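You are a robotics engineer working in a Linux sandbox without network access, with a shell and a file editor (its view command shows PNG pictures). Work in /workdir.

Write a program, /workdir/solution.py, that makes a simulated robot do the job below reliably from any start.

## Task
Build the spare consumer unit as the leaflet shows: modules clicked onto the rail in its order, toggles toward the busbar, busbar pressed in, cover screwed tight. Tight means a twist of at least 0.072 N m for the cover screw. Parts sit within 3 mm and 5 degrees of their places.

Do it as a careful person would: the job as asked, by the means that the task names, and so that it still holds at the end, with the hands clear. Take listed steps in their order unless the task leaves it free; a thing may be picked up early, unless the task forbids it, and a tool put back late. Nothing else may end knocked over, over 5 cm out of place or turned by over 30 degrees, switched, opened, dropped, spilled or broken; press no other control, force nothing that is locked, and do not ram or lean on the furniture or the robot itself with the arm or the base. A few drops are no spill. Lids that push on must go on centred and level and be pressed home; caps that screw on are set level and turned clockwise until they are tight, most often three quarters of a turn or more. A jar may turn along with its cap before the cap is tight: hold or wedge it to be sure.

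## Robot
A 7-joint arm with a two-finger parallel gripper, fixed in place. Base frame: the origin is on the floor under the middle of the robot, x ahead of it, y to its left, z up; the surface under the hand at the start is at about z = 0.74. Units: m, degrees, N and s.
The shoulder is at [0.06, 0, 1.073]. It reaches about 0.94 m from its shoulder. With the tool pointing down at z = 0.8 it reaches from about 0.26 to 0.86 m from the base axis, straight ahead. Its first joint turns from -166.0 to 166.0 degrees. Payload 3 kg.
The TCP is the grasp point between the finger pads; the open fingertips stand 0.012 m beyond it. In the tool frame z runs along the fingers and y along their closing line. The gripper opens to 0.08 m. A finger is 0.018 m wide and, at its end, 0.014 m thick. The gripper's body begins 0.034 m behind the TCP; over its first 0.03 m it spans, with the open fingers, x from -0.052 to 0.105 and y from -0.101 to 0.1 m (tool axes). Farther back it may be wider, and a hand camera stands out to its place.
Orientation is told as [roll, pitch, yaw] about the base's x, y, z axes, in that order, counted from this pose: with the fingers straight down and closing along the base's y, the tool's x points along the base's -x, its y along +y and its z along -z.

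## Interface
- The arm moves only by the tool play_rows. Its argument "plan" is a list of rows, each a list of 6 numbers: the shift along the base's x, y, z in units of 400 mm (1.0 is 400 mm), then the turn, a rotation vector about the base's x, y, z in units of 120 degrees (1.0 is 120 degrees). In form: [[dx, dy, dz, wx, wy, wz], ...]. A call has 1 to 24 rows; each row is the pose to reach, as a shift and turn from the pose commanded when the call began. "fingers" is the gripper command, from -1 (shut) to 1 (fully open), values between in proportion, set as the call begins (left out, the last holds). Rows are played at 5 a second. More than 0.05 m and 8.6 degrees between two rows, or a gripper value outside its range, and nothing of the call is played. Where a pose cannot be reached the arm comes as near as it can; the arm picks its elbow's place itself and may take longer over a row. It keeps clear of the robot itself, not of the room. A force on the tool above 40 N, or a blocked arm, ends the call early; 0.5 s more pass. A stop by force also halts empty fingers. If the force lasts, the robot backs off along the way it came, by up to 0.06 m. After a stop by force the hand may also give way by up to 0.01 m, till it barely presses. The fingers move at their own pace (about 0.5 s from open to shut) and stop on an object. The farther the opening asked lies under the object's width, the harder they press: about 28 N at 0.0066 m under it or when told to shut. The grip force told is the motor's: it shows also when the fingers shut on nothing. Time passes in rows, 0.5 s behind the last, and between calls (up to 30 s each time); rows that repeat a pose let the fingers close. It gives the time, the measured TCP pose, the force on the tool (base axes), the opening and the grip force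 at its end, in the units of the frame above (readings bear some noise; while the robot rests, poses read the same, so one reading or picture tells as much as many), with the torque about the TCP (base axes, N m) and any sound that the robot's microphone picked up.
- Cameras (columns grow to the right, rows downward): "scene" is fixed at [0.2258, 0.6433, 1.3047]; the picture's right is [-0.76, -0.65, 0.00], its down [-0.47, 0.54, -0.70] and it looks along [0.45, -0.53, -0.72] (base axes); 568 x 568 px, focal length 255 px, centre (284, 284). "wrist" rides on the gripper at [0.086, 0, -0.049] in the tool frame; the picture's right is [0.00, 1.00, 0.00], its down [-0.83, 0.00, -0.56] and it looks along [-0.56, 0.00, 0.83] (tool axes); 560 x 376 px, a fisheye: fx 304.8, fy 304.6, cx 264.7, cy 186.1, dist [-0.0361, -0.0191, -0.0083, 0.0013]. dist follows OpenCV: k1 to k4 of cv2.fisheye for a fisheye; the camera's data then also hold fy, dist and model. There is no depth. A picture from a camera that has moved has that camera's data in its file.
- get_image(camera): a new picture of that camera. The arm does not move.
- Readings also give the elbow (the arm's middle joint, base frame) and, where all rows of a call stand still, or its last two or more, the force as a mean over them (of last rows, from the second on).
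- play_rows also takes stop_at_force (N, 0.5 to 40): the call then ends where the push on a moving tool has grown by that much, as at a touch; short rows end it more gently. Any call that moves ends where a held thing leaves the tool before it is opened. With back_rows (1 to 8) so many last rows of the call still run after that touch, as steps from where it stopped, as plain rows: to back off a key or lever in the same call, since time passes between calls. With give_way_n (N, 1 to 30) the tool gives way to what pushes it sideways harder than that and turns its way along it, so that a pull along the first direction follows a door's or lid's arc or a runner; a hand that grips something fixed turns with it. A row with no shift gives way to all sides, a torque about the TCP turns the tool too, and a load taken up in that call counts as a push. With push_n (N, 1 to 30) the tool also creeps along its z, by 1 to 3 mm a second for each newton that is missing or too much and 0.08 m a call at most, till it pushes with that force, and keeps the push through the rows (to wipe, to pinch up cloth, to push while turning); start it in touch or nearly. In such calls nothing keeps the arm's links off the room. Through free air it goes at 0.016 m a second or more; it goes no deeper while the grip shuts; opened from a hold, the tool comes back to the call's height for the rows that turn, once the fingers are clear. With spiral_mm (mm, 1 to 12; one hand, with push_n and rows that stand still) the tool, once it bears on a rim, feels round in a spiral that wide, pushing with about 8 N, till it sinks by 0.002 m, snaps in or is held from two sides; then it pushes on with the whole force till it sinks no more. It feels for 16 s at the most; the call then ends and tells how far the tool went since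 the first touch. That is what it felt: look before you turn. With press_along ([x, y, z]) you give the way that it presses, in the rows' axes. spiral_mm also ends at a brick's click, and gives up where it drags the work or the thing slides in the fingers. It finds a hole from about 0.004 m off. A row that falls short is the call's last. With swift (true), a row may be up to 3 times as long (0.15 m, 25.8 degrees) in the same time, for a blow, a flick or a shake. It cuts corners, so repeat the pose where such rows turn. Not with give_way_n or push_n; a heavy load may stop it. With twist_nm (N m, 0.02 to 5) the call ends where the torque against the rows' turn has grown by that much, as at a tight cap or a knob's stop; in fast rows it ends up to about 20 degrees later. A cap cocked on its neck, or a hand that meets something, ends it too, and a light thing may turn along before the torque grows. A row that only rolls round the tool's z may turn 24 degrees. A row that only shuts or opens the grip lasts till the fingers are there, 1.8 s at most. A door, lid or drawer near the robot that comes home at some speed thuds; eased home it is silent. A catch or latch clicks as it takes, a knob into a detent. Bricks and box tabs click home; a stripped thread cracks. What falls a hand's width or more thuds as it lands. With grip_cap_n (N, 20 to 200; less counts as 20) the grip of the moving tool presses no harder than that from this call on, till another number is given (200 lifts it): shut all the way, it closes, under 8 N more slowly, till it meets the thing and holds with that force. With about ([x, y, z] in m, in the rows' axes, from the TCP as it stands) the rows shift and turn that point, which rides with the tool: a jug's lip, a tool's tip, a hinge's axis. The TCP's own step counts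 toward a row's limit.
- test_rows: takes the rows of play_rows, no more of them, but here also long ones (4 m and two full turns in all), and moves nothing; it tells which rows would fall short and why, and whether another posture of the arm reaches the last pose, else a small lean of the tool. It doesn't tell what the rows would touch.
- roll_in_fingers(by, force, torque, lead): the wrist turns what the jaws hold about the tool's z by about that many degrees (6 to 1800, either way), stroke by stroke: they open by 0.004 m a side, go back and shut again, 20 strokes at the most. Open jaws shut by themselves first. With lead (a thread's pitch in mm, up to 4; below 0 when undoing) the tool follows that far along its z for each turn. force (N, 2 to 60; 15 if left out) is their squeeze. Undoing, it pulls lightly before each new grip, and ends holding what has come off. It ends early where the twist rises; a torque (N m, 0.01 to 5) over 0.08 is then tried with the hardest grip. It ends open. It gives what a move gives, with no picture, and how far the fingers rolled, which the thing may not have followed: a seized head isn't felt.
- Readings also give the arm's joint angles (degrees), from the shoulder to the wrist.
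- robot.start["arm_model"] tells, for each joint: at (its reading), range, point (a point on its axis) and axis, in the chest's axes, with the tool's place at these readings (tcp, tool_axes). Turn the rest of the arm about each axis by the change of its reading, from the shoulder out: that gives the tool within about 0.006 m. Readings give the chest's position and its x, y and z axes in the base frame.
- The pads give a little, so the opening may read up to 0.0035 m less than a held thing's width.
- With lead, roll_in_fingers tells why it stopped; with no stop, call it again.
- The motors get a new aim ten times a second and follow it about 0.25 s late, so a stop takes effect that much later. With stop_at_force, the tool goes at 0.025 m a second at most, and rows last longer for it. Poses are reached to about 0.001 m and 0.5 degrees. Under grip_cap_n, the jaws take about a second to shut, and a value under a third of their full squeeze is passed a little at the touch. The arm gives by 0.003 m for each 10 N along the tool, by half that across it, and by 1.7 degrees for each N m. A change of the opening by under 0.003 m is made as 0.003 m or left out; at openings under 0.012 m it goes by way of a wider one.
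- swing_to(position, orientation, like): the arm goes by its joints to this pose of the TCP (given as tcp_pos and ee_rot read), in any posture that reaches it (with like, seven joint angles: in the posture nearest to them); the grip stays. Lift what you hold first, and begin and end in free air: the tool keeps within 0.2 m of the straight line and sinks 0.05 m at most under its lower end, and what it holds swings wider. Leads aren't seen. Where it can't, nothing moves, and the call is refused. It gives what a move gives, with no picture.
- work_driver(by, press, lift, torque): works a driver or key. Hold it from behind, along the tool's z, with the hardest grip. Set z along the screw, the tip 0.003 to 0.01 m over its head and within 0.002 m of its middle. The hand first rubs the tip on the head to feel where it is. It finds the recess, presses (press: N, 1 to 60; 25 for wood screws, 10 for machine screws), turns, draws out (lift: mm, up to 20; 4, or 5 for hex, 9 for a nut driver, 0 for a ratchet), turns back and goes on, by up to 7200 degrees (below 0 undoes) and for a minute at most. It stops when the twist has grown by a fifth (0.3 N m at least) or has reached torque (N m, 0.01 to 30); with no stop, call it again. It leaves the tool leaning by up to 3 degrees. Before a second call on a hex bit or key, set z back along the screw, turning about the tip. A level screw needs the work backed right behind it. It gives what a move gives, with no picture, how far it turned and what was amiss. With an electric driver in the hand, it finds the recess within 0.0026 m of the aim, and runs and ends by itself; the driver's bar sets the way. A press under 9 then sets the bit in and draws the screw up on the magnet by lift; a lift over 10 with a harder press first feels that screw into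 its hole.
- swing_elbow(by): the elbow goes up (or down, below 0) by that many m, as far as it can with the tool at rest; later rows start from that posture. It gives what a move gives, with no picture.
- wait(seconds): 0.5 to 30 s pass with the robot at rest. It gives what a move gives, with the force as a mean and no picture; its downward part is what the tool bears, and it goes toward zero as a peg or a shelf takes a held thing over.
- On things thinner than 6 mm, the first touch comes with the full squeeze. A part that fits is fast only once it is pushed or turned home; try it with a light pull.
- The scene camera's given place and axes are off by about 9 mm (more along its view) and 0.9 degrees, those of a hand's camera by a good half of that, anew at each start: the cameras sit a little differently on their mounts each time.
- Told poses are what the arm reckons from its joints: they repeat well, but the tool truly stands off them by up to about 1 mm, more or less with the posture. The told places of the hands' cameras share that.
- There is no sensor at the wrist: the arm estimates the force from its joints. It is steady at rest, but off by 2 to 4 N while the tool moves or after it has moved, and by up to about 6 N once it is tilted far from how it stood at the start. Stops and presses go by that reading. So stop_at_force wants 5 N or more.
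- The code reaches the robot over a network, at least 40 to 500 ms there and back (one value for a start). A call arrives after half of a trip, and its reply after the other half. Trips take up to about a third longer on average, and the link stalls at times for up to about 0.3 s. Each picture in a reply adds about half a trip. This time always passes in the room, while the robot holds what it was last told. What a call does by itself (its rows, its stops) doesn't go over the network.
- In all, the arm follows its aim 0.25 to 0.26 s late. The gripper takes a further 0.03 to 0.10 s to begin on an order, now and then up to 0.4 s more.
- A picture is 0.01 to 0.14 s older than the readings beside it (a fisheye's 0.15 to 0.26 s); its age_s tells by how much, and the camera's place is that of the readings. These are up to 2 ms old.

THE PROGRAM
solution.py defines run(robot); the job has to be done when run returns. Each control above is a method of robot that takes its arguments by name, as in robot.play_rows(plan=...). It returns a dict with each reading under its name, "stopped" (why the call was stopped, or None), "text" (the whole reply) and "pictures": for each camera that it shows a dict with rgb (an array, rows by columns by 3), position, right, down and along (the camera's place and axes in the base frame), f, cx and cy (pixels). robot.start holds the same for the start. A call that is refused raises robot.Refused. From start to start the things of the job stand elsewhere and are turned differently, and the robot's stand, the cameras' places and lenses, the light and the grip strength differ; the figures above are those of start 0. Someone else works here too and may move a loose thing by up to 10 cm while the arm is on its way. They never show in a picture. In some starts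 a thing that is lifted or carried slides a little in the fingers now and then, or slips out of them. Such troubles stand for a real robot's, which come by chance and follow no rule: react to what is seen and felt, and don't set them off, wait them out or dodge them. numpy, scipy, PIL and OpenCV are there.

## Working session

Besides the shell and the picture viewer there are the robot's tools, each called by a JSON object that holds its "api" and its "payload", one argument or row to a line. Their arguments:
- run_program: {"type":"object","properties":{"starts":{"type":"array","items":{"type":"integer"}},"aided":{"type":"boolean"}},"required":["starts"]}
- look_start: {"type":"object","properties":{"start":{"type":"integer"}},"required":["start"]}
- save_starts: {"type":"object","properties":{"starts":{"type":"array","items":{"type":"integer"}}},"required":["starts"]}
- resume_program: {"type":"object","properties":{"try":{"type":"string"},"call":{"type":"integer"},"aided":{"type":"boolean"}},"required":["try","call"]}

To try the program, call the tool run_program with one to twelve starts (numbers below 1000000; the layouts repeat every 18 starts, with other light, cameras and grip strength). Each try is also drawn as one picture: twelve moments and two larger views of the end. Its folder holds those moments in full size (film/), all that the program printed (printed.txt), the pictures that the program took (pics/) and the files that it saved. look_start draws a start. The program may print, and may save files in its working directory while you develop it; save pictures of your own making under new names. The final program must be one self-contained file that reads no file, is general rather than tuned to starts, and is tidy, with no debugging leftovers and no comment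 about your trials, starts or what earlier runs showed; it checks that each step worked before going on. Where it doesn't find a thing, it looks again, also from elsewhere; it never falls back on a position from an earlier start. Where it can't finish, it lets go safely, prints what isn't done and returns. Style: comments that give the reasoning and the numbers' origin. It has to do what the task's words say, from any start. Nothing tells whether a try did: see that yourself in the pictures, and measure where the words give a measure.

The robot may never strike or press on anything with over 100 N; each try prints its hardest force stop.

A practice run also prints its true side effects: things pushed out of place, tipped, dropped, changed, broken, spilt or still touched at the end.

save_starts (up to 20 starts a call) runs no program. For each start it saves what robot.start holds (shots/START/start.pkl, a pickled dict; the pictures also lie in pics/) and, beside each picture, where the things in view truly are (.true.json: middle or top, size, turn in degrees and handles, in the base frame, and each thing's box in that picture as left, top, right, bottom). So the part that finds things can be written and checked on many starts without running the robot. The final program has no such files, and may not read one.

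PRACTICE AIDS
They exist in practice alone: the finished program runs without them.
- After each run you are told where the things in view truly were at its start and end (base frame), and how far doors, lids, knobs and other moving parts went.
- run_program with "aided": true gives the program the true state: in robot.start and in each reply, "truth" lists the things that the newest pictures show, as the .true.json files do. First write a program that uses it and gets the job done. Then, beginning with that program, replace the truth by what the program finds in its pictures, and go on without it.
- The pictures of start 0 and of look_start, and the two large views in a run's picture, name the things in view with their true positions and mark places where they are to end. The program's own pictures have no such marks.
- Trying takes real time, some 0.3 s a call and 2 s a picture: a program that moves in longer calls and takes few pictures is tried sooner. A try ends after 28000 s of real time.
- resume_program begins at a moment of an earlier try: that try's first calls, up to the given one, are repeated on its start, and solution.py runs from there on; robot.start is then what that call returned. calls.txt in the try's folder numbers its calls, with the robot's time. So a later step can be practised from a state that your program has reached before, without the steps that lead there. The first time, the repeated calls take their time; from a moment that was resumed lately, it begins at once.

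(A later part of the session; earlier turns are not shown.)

```bash
cd /workdir; cat src/a_geom.py src/b_arm.py
```

```text
"""Builds the spare consumer unit: nine modules, the busbar, the cover and its two screws.

The parts are known by their shapes. The hand camera finds each one, the shape's edges are
fitted to the pictures, and every grip is planned against all the shapes found so far.

Lengths are in metres unless a table says mm. Poses are 4x4 matrices in the robot's base
frame. The "board frame" stands on the board under the middle of the unit, with x toward
the terminal strips, y to the left along the rail and z up.
"""
import collections
import functools
import itertools

import cv2
import numpy as np
from scipy.optimize import least_squares
from scipy.spatial.transform import Rotation

MM = 0.001
X, Y, Z = np.eye(3)


class Trouble(Exception):
    """A step went wrong in a way that a fresh look and another go may mend."""


class NoWay(Trouble):
    """The arm can't get to a pose; it hasn't moved."""


# ---------------------------------------------------------------------------- poses

def pose(at=(0, 0, 0), rotation=None):
    result = np.eye(4)
    result[:3, 3] = at
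    if rotation is not None:
        result[:3, :3] = rotation
    return result


def shift(x=0.0, y=0.0, z=0.0):
    return pose((x, y, z))


def turn(axis, degrees):
    return pose(rotation=cv2.Rodrigues(np.radians(degrees) * np.asarray(axis, float))[0])


def inverse(m):
    return pose(-m[:3, :3].T @ m[:3, 3], m[:3, :3].T)


def carry(m, points):
    """Points of the frame m, told in the frame that m is told in."""
    return np.asarray(points) @ m[:3, :3].T + m[:3, 3]


def unit(v):
    return v / np.maximum(np.linalg.norm(v, axis=-1, keepdims=True), 1e-12)


def rotation_between(a, b):
    """The rotation vector (radians, base axes) that turns pose a into pose b."""
    return Rotation.from_matrix(b[:3, :3] @ a[:3, :3].T).as_rotvec()


def gap(a, b):
    """How far two poses are apart: (metres, degrees)."""
    return np.linalg.norm(a[:3, 3] - b[:3, 3]), np.degrees(np.linalg.norm(rotation_between(a, b)))


def nudged(m, step, pivot):
    """m shifted by step[:3] and turned by the rotation vector step[3:] about a point."""
    rotation = cv2.Rodrigues(np.array(step[3:], float))[0]
    return pose(pivot + step[:3] - rotation @ pivot, rotation) @ m


def blend(a, b, part):
    step = np.r_[b[:3, 3] - a[:3, 3], rotation_between(a, b)]
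    return nudged(a, step * part, a[:3, 3])


def bearing(v):
    return np.degrees(np.arctan2(v[1], v[0]))


def wrap(degrees):
    return (degrees + 180) % 360 - 180


FINGERS_DOWN = np.diag([-1.0, 1.0, -1.0, 1.0])


def tool_pose(at, yaw, pitch=0.0):
    """A positive pitch lifts the camera's side of the hand; the closing line stays level."""
    return pose(at) @ turn(Z, yaw) @ turn(Y, pitch) @ FINGERS_DOWN


def tool_yaw(m):
    return bearing(m[:3, 1]) - 90


# ---------------------------------------------------------------------------- shapes

class Shape:
    """A solid of boxes (x0, x1, y0, y1, z0, z1, paint) and of cylinders along z
    (x, y, radius, z0, z1, paint), with drilled holes (x, y, radius, z). All in mm.
    It can rest on level ground when turned about its x by any of the angles in rests."""

    def __init__(self, boxes=(), cylinders=(), holes=(), step=2.5, rests=(0,)):
        self.rests = [turn(X, angle) for angle in rests]
        self.boxes = np.sort(np.array([b[:6] for b in boxes], float).reshape(-1, 3, 2), 2) * MM
        self.cylinders = np.array([c[:5] for c in cylinders], float).reshape(-1, 5) * MM
        self.holes = np.array(holes, float).reshape(-1, 4) * MM
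        self.paints = np.array([part[-1] for part in (*boxes, *cylinders)] + ["air"])
        self.step = step * MM
        round_hulls = [[[x - r, x + r], [y - r, y + r], [z0, z1]]
                       for x, y, r, z0, z1 in self.cylinders]
        self.hulls = np.concatenate([self.boxes, np.reshape(round_hulls, (-1, 3, 2))])
        self.low, self.high = self.hulls[:, :, 0].min(0), self.hulls[:, :, 1].max(0)
        self.middle = (self.low + self.high) / 2
        self.radius = np.linalg.norm(self.high - self.middle)
        self.edges, self.tangents = self._edges()
        self.skin, self.normals, self.skin_paints = self._skin()

    def _spread(self, low, high, step=None):
        count = max(1, int((high - low) / (step or self.step)))
        return low + (np.arange(count) + 0.5) / count * (high - low)

    def _ring(self, radius):
        angles = self._spread(0, 2 * np.pi, min(0.5, self.step / radius))
        return np.stack([np.cos(angles), np.sin(angles), 0 * angles], 1)

    def _distances(self, points):
        """Signed distance of each point to each part."""
        p = points[:, None]
        over = np.maximum(self.boxes[:, :, 0] - p, p - self.boxes[:, :, 1])
        x, y, radius, z0, z1 = self.cylinders.T
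        round_over = np.stack([np.hypot(p[..., 0] - x, p[..., 1] - y) - radius,
                               np.maximum(z0 - p[..., 2], p[..., 2] - z1)], 2)
        return np.hstack([np.linalg.norm(np.maximum(o, 0), axis=2) + np.minimum(o.max(2), 0)
                          for o in (over, round_over)])

    def distance(self, points):
        return self._distances(points).min(1)

    def paint_at(self, points):
        inside = self._distances(points) <= 0
        return self.paints[np.c_[inside, np.ones(len(points), bool)].argmax(1)]

    def _edges(self):
        """Points on the creases and paint borders, with the direction of each."""
        rows = []  # point, and the two directions across its edge
        for box, k in itertools.product(self.boxes, range(3)):
            i, j = (k + 1) % 3, (k + 2) % 3
            for a, b, c in itertools.product(box[i], box[j], self._spread(*box[k])):
                rows.append((np.roll([c, a, b], k), np.eye(3)[i], np.eye(3)[j]))
        for x, y, radius, z0, z1 in self.cylinders:
            rows += [(e * radius + (x, y, z), e, Z) for z in (z0, z1) for e in self._ring(radius)]
        p, a, b = np.array(rows).transpose(1, 0, 2)
        around = np.stack([self.paint_at(p + 0.1 * MM * (s * a + t * b))
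                           for s in (1, -1) for t in (1, -1)], 1)
        air = (around == "air").sum(1)
        kinds = np.array([len(set(row)) for row in around])
        real = (air % 2 == 1) | ((air == 2) & (kinds == 3))
        points, tangents = [p[real]], [np.cross(a, b)[real]]
        for x, y, radius, z in self.holes:
            points.append(self._ring(radius) * radius + (x, y, z))
            tangents.append(np.cross(Z, self._ring(radius)))
        return np.vstack(points), np.vstack(tangents)

    def _skin(self):
        """Points on the faces, with their normals and paints."""
        rows = []
        for box, k, side in itertools.product(self.boxes, range(3), (0, 1)):
            across = [self._spread(*box[(k + n) % 3], 2 * self.step) for n in (1, 2)]
            rows += [(np.roll([box[k, side], a, b], k), np.eye(3)[k] * (2 * side - 1))
                     for a, b in itertools.product(*across)]
        for x, y, radius, z0, z1 in self.cylinders:
            rows += [(e * radius + (x, y, z), e) for e in self._ring(radius)[::2]
                     for z in self._spread(z0, z1, 2 * self.step)]
            rows += [((x, y, z0), -Z), ((x, y, z1), Z)]
        p, n = np.array(rows).transpose(1, 0, 2)
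        bare = self.distance(p + 0.1 * MM * n) > 0
        return p[bare], n[bare], self.paint_at(p[bare] - 0.1 * MM * n[bare])

    def outline(self, eye):
        """The edges, and the contours that the cylinders show to an eye at this place."""
        points, tangents = [self.edges], [self.tangents]
        for x, y, radius, z0, z1 in self.cylinders:
            toward = eye[:2] - (x, y)
            half = np.arccos(min(1.0, radius / np.linalg.norm(toward)))
            z = self._spread(z0, z1)
            for angle in np.arctan2(toward[1], toward[0]) + np.array([half, -half]):
                side = np.array([np.cos(angle), np.sin(angle), 0]) * radius * 1.005 + (x, y, 0)
                points.append(side + z[:, None] * Z)
                tangents.append(np.tile(Z, (len(z), 1)))
        return np.vstack(points), np.vstack(tangents)

    def depth(self, eye, rays):
        """How far each ray from the eye runs before it meets the solid."""
        rays = np.where(np.abs(rays) < 1e-9, 1e-9, rays)
        a, b = ((self.hulls[:, :, side] - eye) / rays[:, None] for side in (0, 1))
        near, far = np.minimum(a, b).max(2), np.maximum(a, b).min(2)
        if len(self.cylinders):
            off = eye[:2] - self.cylinders[:, :2]
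            qa, qb = (rays[:, :2] ** 2).sum(1)[:, None], rays[:, :2] @ off.T
            root = np.sqrt(np.maximum(qb ** 2 - qa * ((off ** 2).sum(1) - self.cylinders[:, 2] ** 2), 0))
            first = len(self.boxes)
            near[:, first:] = np.maximum(near[:, first:], (-qb - root) / qa)
            far[:, first:] = np.minimum(far[:, first:], (-qb + root) / qa)
        return np.where((near < far) & (near > 0), near, np.inf).min(1)


# The parts' sizes in mm, as measured on the parts themselves.
BOTH = (1, -1)
PITCH = 18 * MM          # of the modules on the rail; a module is 0.5 mm narrower
SEAT = 6.5 * MM          # a clicked module's foot over the board: rail 11.5 less notch 5
POST_Y = 113 * MM        # the threaded posts, and the cover's holes
POST_TOP = 69 * MM
COVER_TOP = 36.7 * MM    # over the cover's skirt; the plate is 3 mm thick
BENCH = -12 * MM         # the board's thickness

BASE = Shape(
    boxes=[(-75, 75, -128, 128, 0, 3.9, "white")]
    + [(72 * s, 75 * s, -128, 128, 3.9, 41.8, "white") for s in BOTH]
    + [(-72, 72, 125 * s, 128 * s, 3.9, 41.8, "white") for s in BOTH]
    + [(-17, 17, -103, 103, 3.9, 11.3, "steel")]
    + [(-13.8, 13.8, 99.6 * s, 103 * s, 11.3, 21.3, "grey") for s in BOTH]
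    + [(54.3, 66.2, 12.2 * s, 95.7 * s, 3.9, 24.6, "green" if s > 0 else "blue") for s in BOTH]
    + [(56, 64, 14 * s, 93.8 * s, 24.6, 32.2, "brass") for s in BOTH],
    cylinders=[(0, 113 * s, 5.95, 3.9, 68.9, "steel") for s in BOTH]
    + [(64 * s, 117 * t, 3.9, 3.9, 68, "steel") for s in BOTH for t in BOTH],
    holes=[(0, 113 * s, 2.6, 68.9) for s in BOTH], step=3.5)

# The board, with its two yellow rims, the busbar's slotted rest and the screws' block.
BOARD = Shape(
    boxes=[(-197.8, 97.8, -430, 430, -12, 0, "board")]
    + [(-197.8, 97.8, 422.8 * s, 430 * s, 0, 7, "yellow") for s in BOTH]
    + [(-150 + 1.6 * s, -150 + 11.9 * s, -49.8, 49.8, 0, 11.8, "wood") for s in BOTH]
    + [(-181.8, -157.8, -250.1, -170.2, 0, 15.7, "wood")],
    holes=[(-169.8, y, 2.75, 15.7) for y in (-233, -187.2)], step=5)

BENCH_TOP = (-0.248, 0.37, -0.6, 0.6)  # x and y, in the board frame

# An A3 sheet on its lower edge, in strips so that its slope shows in a map of heights.
LEAFLET = Shape([(0, 3, -210, 210, z, z + 11, "white") for z in range(0, 297, 11)], step=6)
LEAFLET.rests = [shift(z=5 * MM) @ turn(Y, 30)]

COVER = Shape(
    boxes=[(23 * s, 78.3 * s, -131.4, 131.4, 33.7, 36.7, "white") for s in BOTH]
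    + [(-23, 23, 99.5 * s, 131.4 * s, 33.7, 36.7, "white") for s in BOTH]
    + [(75.5 * s, 78.3 * s, -131.4, 131.4, 0, 33.7, "white") for s in BOTH]
    + [(-75.5, 75.5, 128.5 * s, 131.4 * s, 0, 33.7, "white") for s in BOTH]
    + [(40.3 * s, 51.7 * s, -44.5, 44.5, 36.7, 51.4, "grey") for s in BOTH],
    holes=[(0, 113 * s, 2.85, 36.7) for s in BOTH], step=3.5)

BUSBAR = Shape(
    boxes=[(-4.2, 4.2, -69.8, 69.8, 8.8, 16.8, "orange"), (-4.2, 4.2, -13.9, 13.9, 16.8, 25.8, "orange")]
    + [(-0.8, 0.8, y - 3, y + 3, 0, 8.8, "copper") for y in range(-63, 64, 18)], step=1.5)
BUSBAR.rests = [turn(Y, 90)]

# The screw's origin is the top of its head, the driver's is its tip; z runs to head and butt.
SCREW = Shape(cylinders=[(0, 0, 4.2, -4, 0, "steel"), (0, 0, 2.4, -17.5, -4, "steel")], step=0.7, rests=(82,))
DRIVER = Shape(cylinders=[(0, 0, 2.8, 2, 101, "steel"), (0, 0, 13.7, 101, 125, "orange"),
                          (0, 0, 15, 125, 141, "black"), (0, 0, 16.6, 141, 189, "black"),
                          (0, 0, 16.3, 189, 198, "orange"), (0, 0, 11, 198, 204, "orange")], step=2, rests=(87,))


def module_shape(units, nose, toggle):
    """A module on its foot, x along its length; slot and toggle are at the end toward -x."""
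    half = 9 * units - 0.27
    boxes = [(18 * s, 42 * s, -half, half, 0, 5.2, "white") for s in BOTH]
    boxes += [(-42, 42, -half, half, 5.2, 33, "white"), (-42, -37, -half, half, 33, 44.1, "white"),
              (-34, 42, -half, half, 33, 44.1, "white"), (-22.4, 22.4, -half, half, 44.1, 68, nose)]
    if toggle:
        boxes.append((-15.3, -9.5, 2.7 - half, half - 2.7, 68, 75.3, toggle))
    return Shape(boxes, step=2, rests=(0, 90, -90))


class Thing:
    """A shape and where it is; the pose is None until it has been found."""

    def __init__(self, name, shape, where=None):
        self.name, self.shape, self.pose = name, shape, where

    def placed(self, where):
        return Thing(self.name, self.shape, where)

    @property
    def middle(self):
        return carry(self.pose, self.shape.middle)


# ---------------------------------------------------------------------------- the arm

def read_pose(reply):
    rotation = Rotation.from_euler("xyz", reply["ee_rot"], degrees=True).as_matrix()
    return pose(reply["tcp_pos"], rotation) @ FINGERS_DOWN


class Joints:
    """The arm's kinematics from robot.start, to tell beforehand which poses it can reach."""

    def __init__(self, start):
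        model = start["arm_model"]
        chest = pose(start["chest position"], np.transpose(start["chest axes"]))
        self.zero = np.radians(model["at"])
        self.axes = unit(np.array(model["axis"]) @ chest[:3, :3].T)
        self.points = carry(chest, model["point"])
        self.tool = chest @ pose(model["tcp"], np.transpose(model["tool_axes"]))
        self.limits = np.array(model["range"], float)
        # The elbow is straight at 27 degrees, where the arm is singular; stay short of that.
        self.limits[3, 0] = 32
        self.limits[2] = (-100, 100)  # the elbow stays up

    def forward(self, angles):
        """For rows of joint angles (radians): the tool's poses, the joints' axes and points."""
        frame = np.tile(np.eye(4), (len(angles), 1, 1))
        axes, points = [], []
        for axis, point, angle in zip(self.axes, self.points, (angles - self.zero).T):
            axes.append(frame[:, :3, :3] @ axis)
            points.append(frame[:, :3, :3] @ point + frame[:, :3, 3])
            step = np.tile(np.eye(4), (len(angles), 1, 1))
            step[:, :3, :3] = Rotation.from_rotvec(angle[:, None] * axis).as_matrix()
            step[:, :3, 3] = point - step[:, :3, :3] @ point
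            frame = frame @ step
        return frame @ self.tool, np.stack(axes, 1), np.stack(points, 1)

    def roll_for(self, goal):
        """The last joint's angle if the arm stood in one upright plane (degrees)."""
        middle = self.limits[6].mean()
        return middle + wrap(bearing(goal[:3, 3] - self.points[0]) - tool_yaw(goal) - middle)

    def solve(self, goals):
        """Elbow-up postures (degrees) for tool poses, and each one's ease: the degrees that
        are left to the nearest joint limit, or -1 where the pose is out of reach."""
        goals = np.array(goals).reshape(-1, 4, 4)
        angles, ease = self._solve(goals, 0, np.array([1, 1, 0.1, 1, 1, 1, 1]))
        ease = np.minimum(ease, np.maximum(110 - np.abs(angles[:, 4]), 8))
        # Where the upright plane won't do, the arm swings its elbow out and bends or flips its
        # wrist. That works, but is never counted as easy.
        for swung in ((0, 0, 0, 0, 0, -50, 0), *((-80 * s, 20, 80 * s, 40, -115 * s, 0, 80 * s) for s in BOTH)):
            hard = np.flatnonzero(ease < 8)
            if len(hard):
                other, other_ease = self._solve(goals[hard], swung, np.ones(7))
                other_ease = np.minimum(other_ease, 8)
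                better = other_ease > ease[hard]
                angles[hard[better]], ease[hard[better]] = other[better], other_ease[better]
        return angles, ease

    def _solve(self, goals, swung, freedom):
        q = np.radians(np.add(swung, [[bearing(g[:3, 3] - self.points[0]), 30, 0, 100, 0, 50, self.roll_for(g)]
                                      for g in goals]))
        low, high = np.radians(self.limits).T
        for _ in range(25):
            tools, axes, points = self.forward(q)
            twist = Rotation.from_matrix(goals[:, :3, :3] @ tools[:, :3, :3].transpose(0, 2, 1))
            miss = np.hstack([goals[:, :3, 3] - tools[:, :3, 3], 0.3 * twist.as_rotvec()])
            jacobian = np.concatenate([np.cross(axes, tools[:, None, :3, 3] - points), 0.3 * axes], 2)
            jacobian *= freedom[:, None]
            gram = jacobian.transpose(0, 2, 1) @ jacobian + 3e-4 * np.eye(6)
            step = (jacobian @ np.linalg.solve(gram, miss[..., None]))[..., 0] * freedom
            q = np.clip(q + step / np.maximum(1, np.abs(step).max(1, keepdims=True) / 0.4), low, high)
        ease = np.degrees(np.minimum(q - low, high - q).min(1))
        return np.degrees(q), np.where(np.linalg.norm(miss, axis=1) < 1.5 * MM, ease, -1.0)


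class Arm:
    """Moves in straight lines. Rows count from the commanded pose, which the robot doesn't
    tell: aim keeps track of it, and is set anew from the reading wherever nothing pushes."""

    def __init__(self, robot):
        self.robot = robot
        self.joints = Joints(robot.start)
        self.heard = collections.Counter()
        self._note(robot.start)
        self.aim = self.pose

    def _note(self, reply):
        self.reply = reply
        self.pose = read_pose(reply)
        self.opening = reply["gripper_width"]
        self.force = np.array(reply.get("mean force", reply["force"]), float)
        self.heard.update(sound for sound in ("snap", "pop") if sound in str(reply.get("heard", "")))
        return reply

    def call(self, control, **arguments):
        """Any control that moves the arm by itself."""
        reply = self._note(getattr(self.robot, control)(**arguments))
        self.aim = self.pose
        return reply

    def _rows(self, goals):
        return [[*((g[:3, 3] - self.aim[:3, 3]) / 0.4), *(np.degrees(rotation_between(self.aim, g)) / 120)]
                for g in goals]

    def reaches(self, goals):
        try:
            return "every row is in reach" in self.robot.test_rows(plan=self._rows(goals))["text"]
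        except self.robot.Refused:
            return False

    def play(self, goals, **options):
        """Plays poses as rows; gives the reason if the robot stopped before the last."""
        for first in range(0, len(goals), 24):
            part = goals[first:first + 24]
            stopped = self._note(self.robot.play_rows(plan=self._rows(part), **options))["stopped"]
            self.aim = self.pose if stopped else part[-1]
            if stopped:
                return stopped
        return None

    @staticmethod
    def line(start, goal, step, swing=8.0):
        metres, degrees = gap(start, goal)
        count = max(1, int(np.ceil(max(metres / step, degrees / swing))))
        return [blend(start, goal, (k + 1) / count) for k in range(count)]

    def move(self, *goals, step=0.04, swing=8.0, **options):
        """Through free air, by way of the given poses. Anything in the way is trouble."""
        rows = []
        for goal in goals:
            rows += self.line(rows[-1] if rows else self.aim, goal, step, swing)
        stopped = self.play(rows + rows[-1:], **options)
        self.aim = self.pose
        metres, degrees = gap(self.pose, goals[-1])
        if stopped or metres > 5 * MM or degrees > 3:
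            raise Trouble(stopped or f"the arm fell {metres / MM:.0f} mm and {degrees:.0f} degrees short")

    def settle(self, goal, **options):
        """A move, with what is left of the arm's 1 mm of tracking error taken out."""
        self.move(goal, **options)
        for _ in range(2):
            metres, degrees = gap(self.pose, goal)
            if metres > 0.35 * MM or degrees > 0.25:
                self.move(goal)

    def grip(self, opening):
        """Sets the fingers; a row that stands still lasts until they are there."""
        self.play([self.aim] * 2, fingers=float(np.clip(opening / 0.04 - 1, -1, 1)))

    def route(self, goal, height, other_way=False):
        """Poses that lead up to a height, across, and down to the goal. The hand goes round
        the robot, and turns the way that should keep its last joint inside its range."""
        start = self.aim
        a, b = (shift(z=max(0, height - m[2, 3])) @ m for m in (start, goal))
        azimuths = [bearing(m[:3, 3] - self.joints.points[0]) for m in (a, b)]
        spin = (azimuths[1] - azimuths[0]) - (self.joints.roll_for(b) - self.reply["joint angles"][6])
        spin += wrap(tool_yaw(b) - tool_yaw(a) - spin)
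        spin -= 360 * np.sign(spin) * other_way
        unspun = pose(b[:3, 3], turn(Z, -spin)[:3, :3] @ b[:3, :3])
        count = max(1, int(np.ceil(max(abs(spin), abs(azimuths[1] - azimuths[0])) / 20)))
        across = []
        for part in np.arange(1, count + 1) / count:
            m = blend(a, unspun, part)
            radius = np.interp(part, (0, 1), [np.hypot(*p[:2, 3]) for p in (a, b)])
            at = (*(unit(m[:2, 3]) * max(np.hypot(*m[:2, 3]), min(radius, 0.5))), m[2, 3])
            across.append(pose(at, turn(Z, spin * part)[:3, :3] @ m[:3, :3]))
        return [a] + across + [goal]
```

```bash
cd /workdir; cat src/c_sight.py src/d_find.py
```

```text
# ---------------------------------------------------------------------------- pictures

def hand_shape(opening):
    """The fingers and the hand's body as the camera sees them, a little oversize (tool frame)."""
    half = opening / MM / 2
    return [(-10.5, 10.5, s * (half - 1), s * (half + 15), -8, 10.5) for s in BOTH] \
        + [(-12, 12, s * (half + 5), s * (half + 30), -40, -6) for s in BOTH] \
        + [(-34, 34, -104, 104, -104, -34)]


class Boxes(Shape):
    """Bare boxes (mm) that only hide things or stand in the way."""

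    def __init__(self, boxes):
        self.boxes = self.hulls = np.sort(np.reshape(boxes, (-1, 3, 2)), 2) * MM
        self.cylinders = np.zeros((0, 5))
        self.low, self.high = self.hulls[:, :, 0].min(0), self.hulls[:, :, 1].max(0)
        self.middle = (self.low + self.high) / 2
        self.radius = np.linalg.norm(self.high - self.middle)


# The paints' log(red / green) and log(blue / green) once the picture is balanced on white.
CHROMAS = {"ground": [(0.08, -0.13), (0.13, -0.27), (0.2, -0.4)], "plain": [(0.01, -0.01), (-0.03, 0.05)],
           "blue": [(-0.4, 0.5)], "green": [(-0.55, -0.38)], "red": [(0.9, -0.1)],
           "orange": [(0.48, -0.55)], "yellow": [(0.16, -1.0)]}


def paint_maps(rgb, white):
    """For each paint, how likely each pixel is to show it. Shade changes brightness by a
    factor of two, so that counts only for telling white, grey and black apart."""
    log = np.log((rgb + 4) / np.float32(white + 4))
    u, v, bright = log[..., 0] - log[..., 1], log[..., 2] - log[..., 1], log.max(2)
    maps = {}
    for paint, centres in CHROMAS.items():
        spreads = [0.045 + 0.2 * max(0, float(np.hypot(*c)) - 0.2) for c in centres]
        maps[paint] = sum(np.exp(-0.5 * ((u - a) ** 2 + (v - b) ** 2) / s ** 2) / s ** 2
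                          for (a, b), s in zip(centres, spreads))
    total = sum(maps.values()) + 0.01
    maps = {paint: like / total for paint, like in maps.items()}

    def above(level):
        return np.clip((bright - level) / 0.4 + 0.5, 0, 1)

    plain = maps["steel"] = maps.pop("plain")
    maps["white"] = plain * above(-1.0)
    maps["grey"] = plain * above(-1.6) * (1 - above(0.0))
    maps["black"] = np.maximum(plain * (1 - above(-0.7)), 1 - above(-1.3))
    return maps


class Mount:
    """What is learnt of the hand camera: how it truly sits, as a correction to its told
    place (camera frame), and how it renders white."""

    def __init__(self):
        self.error, self.white = np.zeros(6), None

    @property
    def pose(self):
        return nudged(np.eye(4), self.error, np.zeros(3))


class View:
    """One picture of the hand camera, with all that is needed to measure in it."""

    def __init__(self, picture, tool, opening, mount):
        axes = np.transpose([picture[k] for k in ("right", "down", "along")])
        self.told = pose(picture["position"], Rotation.from_matrix(axes).as_matrix())
        self.mount, self.tool = mount, tool
        self.hand = Thing("hand", Boxes(hand_shape(opening)), tool)
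        self.focus = np.array([picture["f"], picture["fy"]])
        self.centre = np.array([picture["cx"], picture["cy"]])
        self.lens = np.r_[np.array(picture["dist"])[::-1], 1.0]
        self.rgb = cv2.GaussianBlur(np.float32(picture["rgb"]), (0, 0), 0.7)
        # In 64ths of a grey level for each pixel; small types keep many views light.
        self.slopes = [np.int16(8 * cv2.Sobel(self.rgb, cv2.CV_32F, *d)) for d in ((1, 0), (0, 1))]

    @property
    def pose(self):
        return self.told @ self.mount.pose

    def paints(self):
        white = self.mount.white
        if white is None:  # the unit, its cover or the leaflet is then the brightest thing
            pixels = self.rgb[self.rgb.max(2) < 248]
            white = np.median(pixels[pixels[:, 2] >= np.percentile(pixels[:, 2], 96)], 0)
        return {paint: np.uint8(255 * like) for paint, like in paint_maps(self.rgb, white).items()}

    def paint(self, paint, pixels):
        return self.sample(self.paints[paint], pixels) / np.float32(255)

    def warmth(self):
        return np.log((self.rgb[..., 0] + 4) / (self.rgb[..., 2] + 4))

    def distances(self, paint):
        """For each pixel, how many pixels away the paint shows."""
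        return cv2.distanceTransform(np.uint8(self.paints[paint] < 100), cv2.DIST_L2, 5)

    def project(self, points):
        """Pixels of points in the base frame (cv2.fisheye's model)."""
        p = carry(inverse(self.pose), points)
        off_axis = np.hypot(p[..., 0], p[..., 1]) + 1e-12
        angle = np.minimum(np.arctan2(off_axis, p[..., 2]), 1.15)
        return p[..., :2] * (angle * np.polyval(self.lens, angle ** 2) / off_axis)[..., None] \
            * self.focus + self.centre

    def rays(self, pixels):
        flat = (np.asarray(pixels) - self.centre) / self.focus
        bent = np.linalg.norm(flat, axis=-1, keepdims=True)
        angle = bent
        for _ in range(6):
            angle = np.minimum(bent / np.polyval(self.lens, angle ** 2), 1.15)
        return np.concatenate([unit(flat) * np.sin(angle), np.cos(angle)], -1) @ self.pose[:3, :3].T

    def on_level(self, pixels, height):
        eye, rays = self.pose[:3, 3], self.rays(pixels)
        return eye + rays * ((height - eye[2]) / np.minimum(rays[..., 2:], -0.05))

    def sees(self, points, things=()):
        """Which points are in the picture's usable part and hidden by none of the things."""
        camera = self.pose
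        eye = camera[:3, 3]
        ranges = np.linalg.norm(points - eye, axis=1)
        rays = (points - eye) / ranges[:, None]
        pixels = self.project(points)
        # The lens's image circle ends a little beyond 52 degrees off its axis.
        seen = (rays @ camera[:3, 2] > 0.615) & (pixels > 3).all(1) \
            & (pixels < np.array(self.rgb.shape[1::-1]) - 4).all(1)
        for thing in (self.hand, *things):
            toward = thing.middle - eye
            along = np.clip(rays @ toward, 0, ranges)
            near = seen & (np.linalg.norm(rays * along[:, None] - toward, axis=1) < thing.shape.radius)
            if near.any():
                depth = thing.shape.depth(carry(inverse(thing.pose), eye), rays[near] @ thing.pose[:3, :3])
                seen[near] = depth > ranges[near] - 0.4 * MM
        return seen

    def sample(self, image, pixels):
        flat = np.float32(pixels).reshape(-1, 2)
        if not len(flat):
            return np.zeros(pixels.shape[:-1] + image.shape[2:], np.float32)
        padded = np.resize(flat, (-(-len(flat) // 1024), 1024, 2))  # remap limits each side's length
        values = cv2.remap(image, padded, None, cv2.INTER_LINEAR, borderMode=cv2.BORDER_REPLICATE)
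        return values.reshape(-1, *image.shape[2:])[:len(flat)].reshape(*pixels.shape[:-1], *image.shape[2:])

    def outline(self, thing, others):
        """The thing's edge points that this picture shows: points, pixels and pixel normals."""
        points, tangents = thing.shape.outline(carry(inverse(thing.pose), self.pose[:3, 3]))
        points, tangents = carry(thing.pose, points), tangents @ thing.pose[:3, :3].T
        seen = self.sees(points, (thing, *others))
        points, pixels = points[seen], self.project(points[seen])
        along = unit(self.project(points + 0.1 * MM * tangents[seen]) - pixels)
        return points, pixels, along[:, ::-1] * (1, -1)

    def faces(self, thing, others):
        """Points on the thing's faces that the picture shows well, and their paints."""
        points = carry(thing.pose, thing.shape.skin)
        facing = (unit(self.pose[:3, 3] - points) * (thing.shape.normals @ thing.pose[:3, :3].T)).sum(1) > 0.4
        facing[facing] = self.sees(points[facing], (thing, *others))
        return points[facing], thing.shape.skin_paints[facing]

    def contrast(self, pixels, normals):
        """The colour's slope across each normal; zero where the slope runs another way."""
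        gx, gy = (self.sample(slope, pixels) / np.float32(64) for slope in self.slopes)
        nx, ny = normals[..., :1], normals[..., 1:]
        across = np.sqrt(((gx * nx + gy * ny) ** 2).mean(-1))
        along = np.sqrt(((gy * nx - gx * ny) ** 2).mean(-1))
        return np.where(along < 0.7 * across, across, 0)

    def nearest_edges(self, pixels, normals, reach):
        """For each point, the pixels along its normal to the likeliest edge, and a weight."""
        offsets = np.arange(-reach - 0.7, reach + 0.71, 0.7)
        profile = self.contrast(pixels[:, None] + offsets[:, None] * normals[:, None], normals[:, None])
        left, peak, right = profile[:, :-2], profile[:, 1:-1], profile[:, 2:]
        # The pictures' grain makes slopes of up to about 1.5 grey levels a pixel.
        merit = np.sqrt(peak) * np.exp(-1.5 * (offsets[1:-1] / reach) ** 2) \
            * ((peak >= left) & (peak > right) & (peak > 1.5))
        best = (np.arange(len(pixels)), merit.argmax(1))
        a, b, c = left[best], peak[best], right[best]
        fraction = np.where(a * c > 0, 0.5 * (a - c) / np.minimum(a - 2 * b + c, -1e-6), 0)
        return offsets[1:-1][best[1]] + 0.7 * fraction, np.minimum(b / 8, 1) * (merit[best] > 0)


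# How far a fit may move a thing at a time: x, y, z, then the turns about them (radians).
FREE = np.array([0.005, 0.005, 0.005, 0.1, 0.1, 0.1])
LEVEL = np.array([0.005, 0.005, 0.005, 1e-6, 1e-6, 0.1])
RESTING = np.array([0.005, 0.005, 1e-6, 1e-6, 1e-6, 0.1])
# The hand camera is off its told place by about 5 mm and half a degree.
MOUNT_SPREAD = np.array([0.005] * 3 + [0.01] * 3)


def fit(things, views, others=(), reaches=(5, 3, 2, 1.5), give=FREE, axes=np.eye(3), mount=None):
    """Moves the things as one, and the camera's mount if given, until their edges lie on
    those of the pictures; reaches are the pixels within which each round seeks an edge, and
    give is told along the axes. Gives the share of the edges in sight that were found."""
    for reach in reaches:
        pivot = things[0].middle
        rows, misses, weights = [np.zeros((0, 12))], [np.zeros(0)], [np.zeros(0)]
        for view, thing in itertools.product(views, things):
            points, pixels, normals = view.outline(thing, [t for t in (*things, *others) if t is not thing])
            if len(points) < 3:
                continue
            miss, weight = view.nearest_edges(pixels, normals, reach)
            slope = np.stack([((view.project(points + 1e-5 * e) - pixels) * normals).sum(1) / 1e-5
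                              for e in np.eye(3)], 1)
            camera = view.pose
            rows.append(np.hstack([slope @ axes, np.cross(points - pivot, slope) @ axes, -slope @ camera[:3, :3],
                                   -np.cross(points - camera[:3, 3], slope) @ camera[:3, :3]]))
            misses.append(miss)
            weights.append(weight)
        rows, misses, weights = np.vstack(rows), np.concatenate(misses), np.concatenate(weights)
        if np.count_nonzero(weights) < 10:
            return 0.0
        prior = np.r_[give, MOUNT_SPREAD if mount else np.full(6, 1e-9)] ** -2.0
        pull = prior * np.r_[np.zeros(6), mount.error if mount else np.zeros(6)]
        step = np.zeros(12)
        for k in range(8):  # Cauchy weights, narrowing from the reach to 0.4 pixels
            w = weights / (1 + ((misses - rows @ step) / max(0.4, reach / (1 + k))) ** 2)
            step = np.linalg.solve(rows.T @ (rows * w[:, None]) + np.diag(prior), rows.T @ (w * misses) - pull)
        for thing in things:
            thing.pose = nudged(thing.pose, np.r_[axes @ step[:3], axes @ step[3:6]], pivot)
        if mount:
            mount.error = mount.error + step[6:]
    return float(np.mean((weights > 0) & (np.abs(misses - rows @ step) < 0.8)))


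def slide(thing, views, others, shifts):
    """Shifts the thing by whichever of the shifts lays its edges on the most contrast."""
    merit = np.zeros(len(shifts))
    for view in views:
        points, _, normals = view.outline(thing, others)
        if len(points):
            every = 1 + len(points) // 300
            pixels = view.project(points[::every] + shifts[:, None])
            merit += np.minimum(view.contrast(pixels, normals[::every]), 8).sum(1) * every
    thing.pose = pose(shifts[merit.argmax()]) @ thing.pose


def grid(reach, step, a=X, b=Y):
    line = np.arange(-round(reach / step), round(reach / step) + 1) * step
    return (line[:, None, None] * a + line[:, None] * b).reshape(-1, 3)


# ---------------------------------------------------------------------------- finding things

def blobs(mask, smallest):
    count, labels, stats, _ = cv2.connectedComponentsWithStats(np.uint8(mask))
    return [np.argwhere(labels == k)[:, ::-1] for k in range(1, count) if stats[k, 4] >= smallest]


def find_base(view):
    """The unit's base in one picture, or None. Its green and its blue terminal strip lie
    108 mm apart, which makes a guess of each such pair; the edges then decide."""
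    board_top = 0.74 - BENCH  # the task gives the bench's height roughly
    spots = {paint: [view.on_level(b, board_top + 0.014).mean(0) for b in blobs(view.paints[paint] > 127, 25)]
             for paint in ("green", "blue")}
    best, best_share = None, 0.45
    for green, blue in itertools.product(spots["green"], spots["blue"]):
        if abs(np.linalg.norm(green - blue) - 0.108) > 0.025:
            continue
        for skew in (0, -5, 5):
            base = Thing("base", BASE, pose((*(green + blue)[:2] / 2, board_top))
                         @ turn(Z, bearing(green - blue) - 90 + skew) @ shift(x=-0.056))
            slide(base, [view], (), grid(0.021, 0.0015))
            share = fit([base], [view], reaches=(5, 4, 3, 2, 1.5), give=LEVEL)
            if share > best_share and view.sees(carry(base.pose, BASE.edges)).mean() > 0.6:
                best, best_share = base, share
    return best


def colour_match(thing, views, others):
    """How well the pictures show the thing's paints. Each paint counts alike, so that a
    small toggle of the wrong colour spoils the match."""
    found = {}
    for view in views:
        points, paints = view.faces(thing, others)
        for paint in set(paints) & set(view.paints):
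            pixels = view.project(points[paints == paint])
            found.setdefault(paint, []).extend(view.paint(paint, pixels))
    means = [np.mean(values) for values in found.values()]
    return float(np.exp(np.log(np.add(means, 0.01)).mean())) if means else 0.0


def best_views(thing, views, others, count):
    """The views that show the most of the thing, from nearest."""
    def worth(view):
        seen = view.sees(carry(thing.pose, thing.shape.skin[::5]), others).mean()
        return seen ** 2 / np.linalg.norm(view.pose[:3, 3] - thing.middle) ** 2
    return sorted(views, key=worth, reverse=True)[:count]


def lowered(shape, rotation):
    """The shape, turned so, as it rests on level ground with its middle over the origin."""
    x, y, _ = carry(rotation, shape.middle)
    return shift(-x, -y, -carry(rotation, shape.edges)[:, 2].min()) @ rotation


def ground_under(point, frame):
    """The height of the board or of the bench at a point, in the board frame."""
    local = carry(inverse(frame), point)
    return np.where((local[..., :2] > BOARD.low[:2]).all(-1) & (local[..., :2] < BOARD.high[:2]).all(-1), 0.0, BENCH)


class Plan:
    """The pictures thrown onto level planes over a part of the board frame. On the plane
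    of a thing's top face all of them agree about its paint; elsewhere they smear."""

    def __init__(self, views, frame, area, cell, hiders=()):
        self.views, self.frame, self.cell, self.hiders = views, frame, cell, hiders
        self.cells = np.stack(np.meshgrid(np.arange(*area[:2], cell), np.arange(*area[2:], cell),
                                          [0.0], indexing="ij"), -1)[:, :, 0]
        self.cells[..., 2] = ground_under(carry(frame, self.cells), frame)
        self.sights = {}

    def level(self, paint, height):
        if height not in self.sights:
            points = carry(self.frame, self.cells.reshape(-1, 3) + height * Z)
            self.sights[height] = []
            for view in self.views:
                steepness = unit(view.pose[:3, 3] - points)[:, 2]
                seen = np.flatnonzero(view.sees(points, self.hiders))
                self.sights[height].append((view, np.int32(seen), np.float32(view.project(points[seen])),
                                            np.float16(steepness[seen] ** 4)))
        total, weights = np.zeros((2, self.cells[..., 0].size), np.float32)
        for view, seen, pixels, weight in self.sights[height]:
            total[seen] += weight * view.paint(paint, pixels)
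            weights[seen] += weight
        return (total / (weights + 0.05)).reshape(self.cells.shape[:2])

    def guesses(self, shape, rest, taken, count):
        """The likeliest poses for a shape that rests so: where its top faces are filled
        with their paints and the rim around them is not."""
        spots = grid(shape.radius + 3 * self.cell, self.cell)
        size = int(np.sqrt(len(spots)))
        eye = Z * 20.0  # far enough for the rays to be parallel
        rays = unit(spots - eye)
        depth = shape.depth(carry(inverse(rest), eye), rays @ rest[:3, :3])
        tops = eye + rays * (np.minimum(depth, 21)[:, None] + 0.05 * MM)
        paints = shape.paint_at(carry(inverse(rest), tops))
        heights = np.round(tops[:, 2] / (4 * self.cell)) * 4 * self.cell
        layers = []
        for paint, height in sorted(set(zip(paints, heights))):
            face = np.float32((paints == paint) & (heights == height)).reshape(size, size)
            if paint in self.views[0].paints and face.sum() > 3:
                rim = cv2.dilate(face, np.ones((5, 5))) * (paints != paint).reshape(size, size)
                layers.append(((face / face.sum() - 0.7 * rim / max(rim.sum(), 1)), np.sqrt(face.sum()),
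                               self.level(paint, height)))
        yaws = np.arange(0, 360, 10)
        merit = np.zeros((len(yaws), *self.cells.shape[:2]), np.float32)
        for k, yaw in enumerate(yaws):
            spin = cv2.getRotationMatrix2D((size // 2, size // 2), float(yaw), 1)
            for kernel, weight, level in layers:
                merit[k] += weight * cv2.filter2D(level, -1, cv2.warpAffine(kernel, spin, (size, size)),
                                                  borderType=cv2.BORDER_CONSTANT)
        merit /= sum(weight for _, weight, _ in layers)
        merit[:, taken] = -1
        found = []
        for _ in range(count):
            k, i, j = np.unravel_index(merit.argmax(), merit.shape)
            found.append((merit[k, i, j], self.frame @ pose(self.cells[i, j]) @ turn(Z, yaws[k]) @ rest))
            near = np.linalg.norm(self.cells - self.cells[i, j], axis=2) < 0.6 * shape.radius
            merit[(np.abs(wrap(yaws - yaws[k])) <= 40)[:, None, None] & near] = -1
        return found


def soak(thing, views, others):
    """Moves a thing until its faces lie within the patches of their paints. That is
    coarser than fitting edges, but draws it in from much further off."""
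    probes = np.diag([0.0005] * 3 + [0.01] * 3)
    for _ in range(2):
        parts = []
        for view in views:
            points, paints = view.faces(thing, others)
            parts += [(view, view.distances(paint), carry(inverse(thing.pose), points[paints == paint][::3]))
                      for paint in set(paints) & set(view.paints)]
        if not parts:
            return

        def misses(step):
            where = nudged(thing.pose, step, thing.middle)
            return np.concatenate([v.sample(far, v.project(carry(where, p))) for v, far, p in parts])

        for _ in range(6):
            miss = misses(np.zeros(6))
            slope = np.stack([misses(p) - misses(-p) for p in probes], 1) / 2
            weighted = slope.T / (1 + miss / 3)
            step = np.linalg.solve(weighted @ slope + 0.05 * np.eye(6), -weighted @ miss)
            thing.pose = nudged(thing.pose, 1.5 * probes @ step, thing.middle)


def measure(thing, views, others, frame):
    """Fits a thing that is about in place. It is taken to lie flat on the ground unless
    another pose fits clearly better. Gives a merit: 0.3 to 0.8 for a true fit."""
    views = best_views(thing, views, others, 5)
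    reaches = (6, 4, 3, 2, 1.5)
    local = inverse(frame) @ thing.pose
    spot = pose((*carry(local, thing.shape.middle)[:2], ground_under(thing.middle, frame)))
    merit = fit([thing], views, others, reaches) * colour_match(thing, views, others)
    points = carry(thing.pose, thing.shape.skin)
    if (carry(inverse(frame), points)[:, 2] - ground_under(points, frame) < -3 * MM).mean() > 0.02:
        merit = 0.0
    for rotation in thing.shape.rests:
        spin = local[:3, :3] @ rotation[:3, :3].T
        if spin[2, 2] > 0.96:
            flat = thing.placed(frame @ spot @ turn(Z, bearing(spin[:, 0])) @ lowered(thing.shape, rotation))
            flat_merit = fit([flat], views, others, reaches, RESTING) * colour_match(flat, views, others)
            if flat_merit > 0.9 * merit:
                thing.pose, merit = flat.pose, flat_merit
    return merit


def overlap(thing, others):
    """Whether a thing would reach more than about 3 mm into any of the others."""
    def enters(a, b):
        core = a.shape.skin[::3] - 2 * MM * a.shape.normals[::3]
        return b.shape.distance(carry(inverse(b.pose) @ a.pose, core)).min() < -1.5 * MM

    return any(np.linalg.norm(o.middle - thing.middle) < o.shape.radius + thing.shape.radius
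               and (enters(thing, o) or enters(o, thing)) for o in others)


def find(thing, plan, others):
    """The best fit of a thing among a plan's guesses: (merit, pose)."""
    taken = Relief(others, plan.frame).under(plan.cells) > 20 * MM
    guesses = [g for rotation in thing.shape.rests
               for g in plan.guesses(thing.shape, lowered(thing.shape, rotation), taken, 8)]
    guesses = [thing.placed(where) for _, where in sorted(guesses, key=lambda g: -g[0])]
    raised = [o for o in others if o.shape is not BOARD]
    guesses = list(itertools.islice((g for g in guesses if not overlap(g, raised)), 6))
    fits = [(0.0, None)]

    def weigh(guess):
        merit = measure(guess, plan.views, others, plan.frame)
        fits.append((merit * (not overlap(guess, others)), guess.pose))

    for guess in guesses:
        guess = guess.placed(guess.pose)
        slide(guess, best_views(guess, plan.views, others, 4), others, grid(0.008, 0.001))
        weigh(guess)
    if max(merit for merit, _ in fits) < 0.4:  # it may lean on something
        for guess, roll in itertools.product(guesses[:3], (0, -45, 45, -90, 90)):
            length = guess.pose[:3, np.argmax(thing.shape.high - thing.shape.low)]
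            guess = guess.placed(nudged(guess.pose, np.r_[0, 0, 0, np.radians(roll) * length], guess.middle))
            soak(guess, best_views(guess, plan.views, others, 5), others)
            weigh(guess)
    return max(fits, key=lambda f: f[0])


def find_leaflet(views, others, frame):
    """The leaflet leans back on its stand behind the board; the hand has to keep off it."""
    best = (0.0, None)
    views = best_views(Thing("leaflet", LEAFLET, frame @ shift(x=0.15) @ LEAFLET.rests[0]), views, others, 4)
    shifts = grid(1, 1 / 15, 0.04 * frame[:3, 0], 0.045 * frame[:3, 1])
    for yaw, y in itertools.product(range(-8, 9, 4), (-0.09, 0, 0.09)):
        leaflet = Thing("leaflet", LEAFLET, frame @ shift(0.145, y, BENCH) @ turn(Z, yaw) @ LEAFLET.rests[0])
        slide(leaflet, views, others, shifts)
        share = fit([leaflet], views, others, (10, 6, 4, 2, 1.5), RESTING)
        best = max(best, (share * colour_match(leaflet, views, others), leaflet.pose), key=lambda f: f[0])
    return best


def find_specks(views, things, frame, area):
    """Spots where a screw may lie, the likeliest first. Board and bench are warm in colour
    and steel is not, so a screw is a small hollow in the ratio of red to blue."""
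    def disc(size):
        return cv2.getStructuringElement(cv2.MORPH_ELLIPSE, (size, size))

    cell = 1.5 * MM
    cells = np.stack(np.meshgrid(np.arange(*area[:2], cell), np.arange(*area[2:], cell), [0.0], indexing="ij"), -1)[:, :, 0]
    cells[..., 2] = Relief([Thing("board", BOARD, frame)], frame).under(cells) + 4 * MM
    points = carry(frame, cells)
    total, weights = np.zeros((2, *cells.shape[:2]), np.float32)
    for view in views:
        seen = view.sees(points.reshape(-1, 3), things).reshape(total.shape)
        seen, pixels = cv2.erode(np.uint8(seen), disc(3)) > 0, view.project(points)
        warmth = cv2.GaussianBlur(view.sample(view.warmth, pixels), (0, 0), 0.8)
        filled = cv2.dilate(np.where(seen, warmth, np.float32(-9)), disc(11))
        filled = cv2.erode(np.where(seen, filled, np.float32(9)), disc(11))
        toward = view.pose[:3, 3] - points
        weight = seen * (0.25 * toward[..., 2] / (toward ** 2).sum(-1)) ** 2
        total += weight * np.sqrt(view.paint("steel", pixels) * np.clip((filled - warmth) / 0.2, 0, 1))
        weights += weight
    merit = cv2.GaussianBlur((total / (weights + 0.15)) ** 2, (0, 0), 1.5)
    specks = []
    while merit.max() > 0.25 and len(specks) < 8:
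        specks.append(points[np.unravel_index(merit.argmax(), merit.shape)])
        merit[np.linalg.norm(points - specks[-1], axis=2) < 0.015] = 0
    return specks
```

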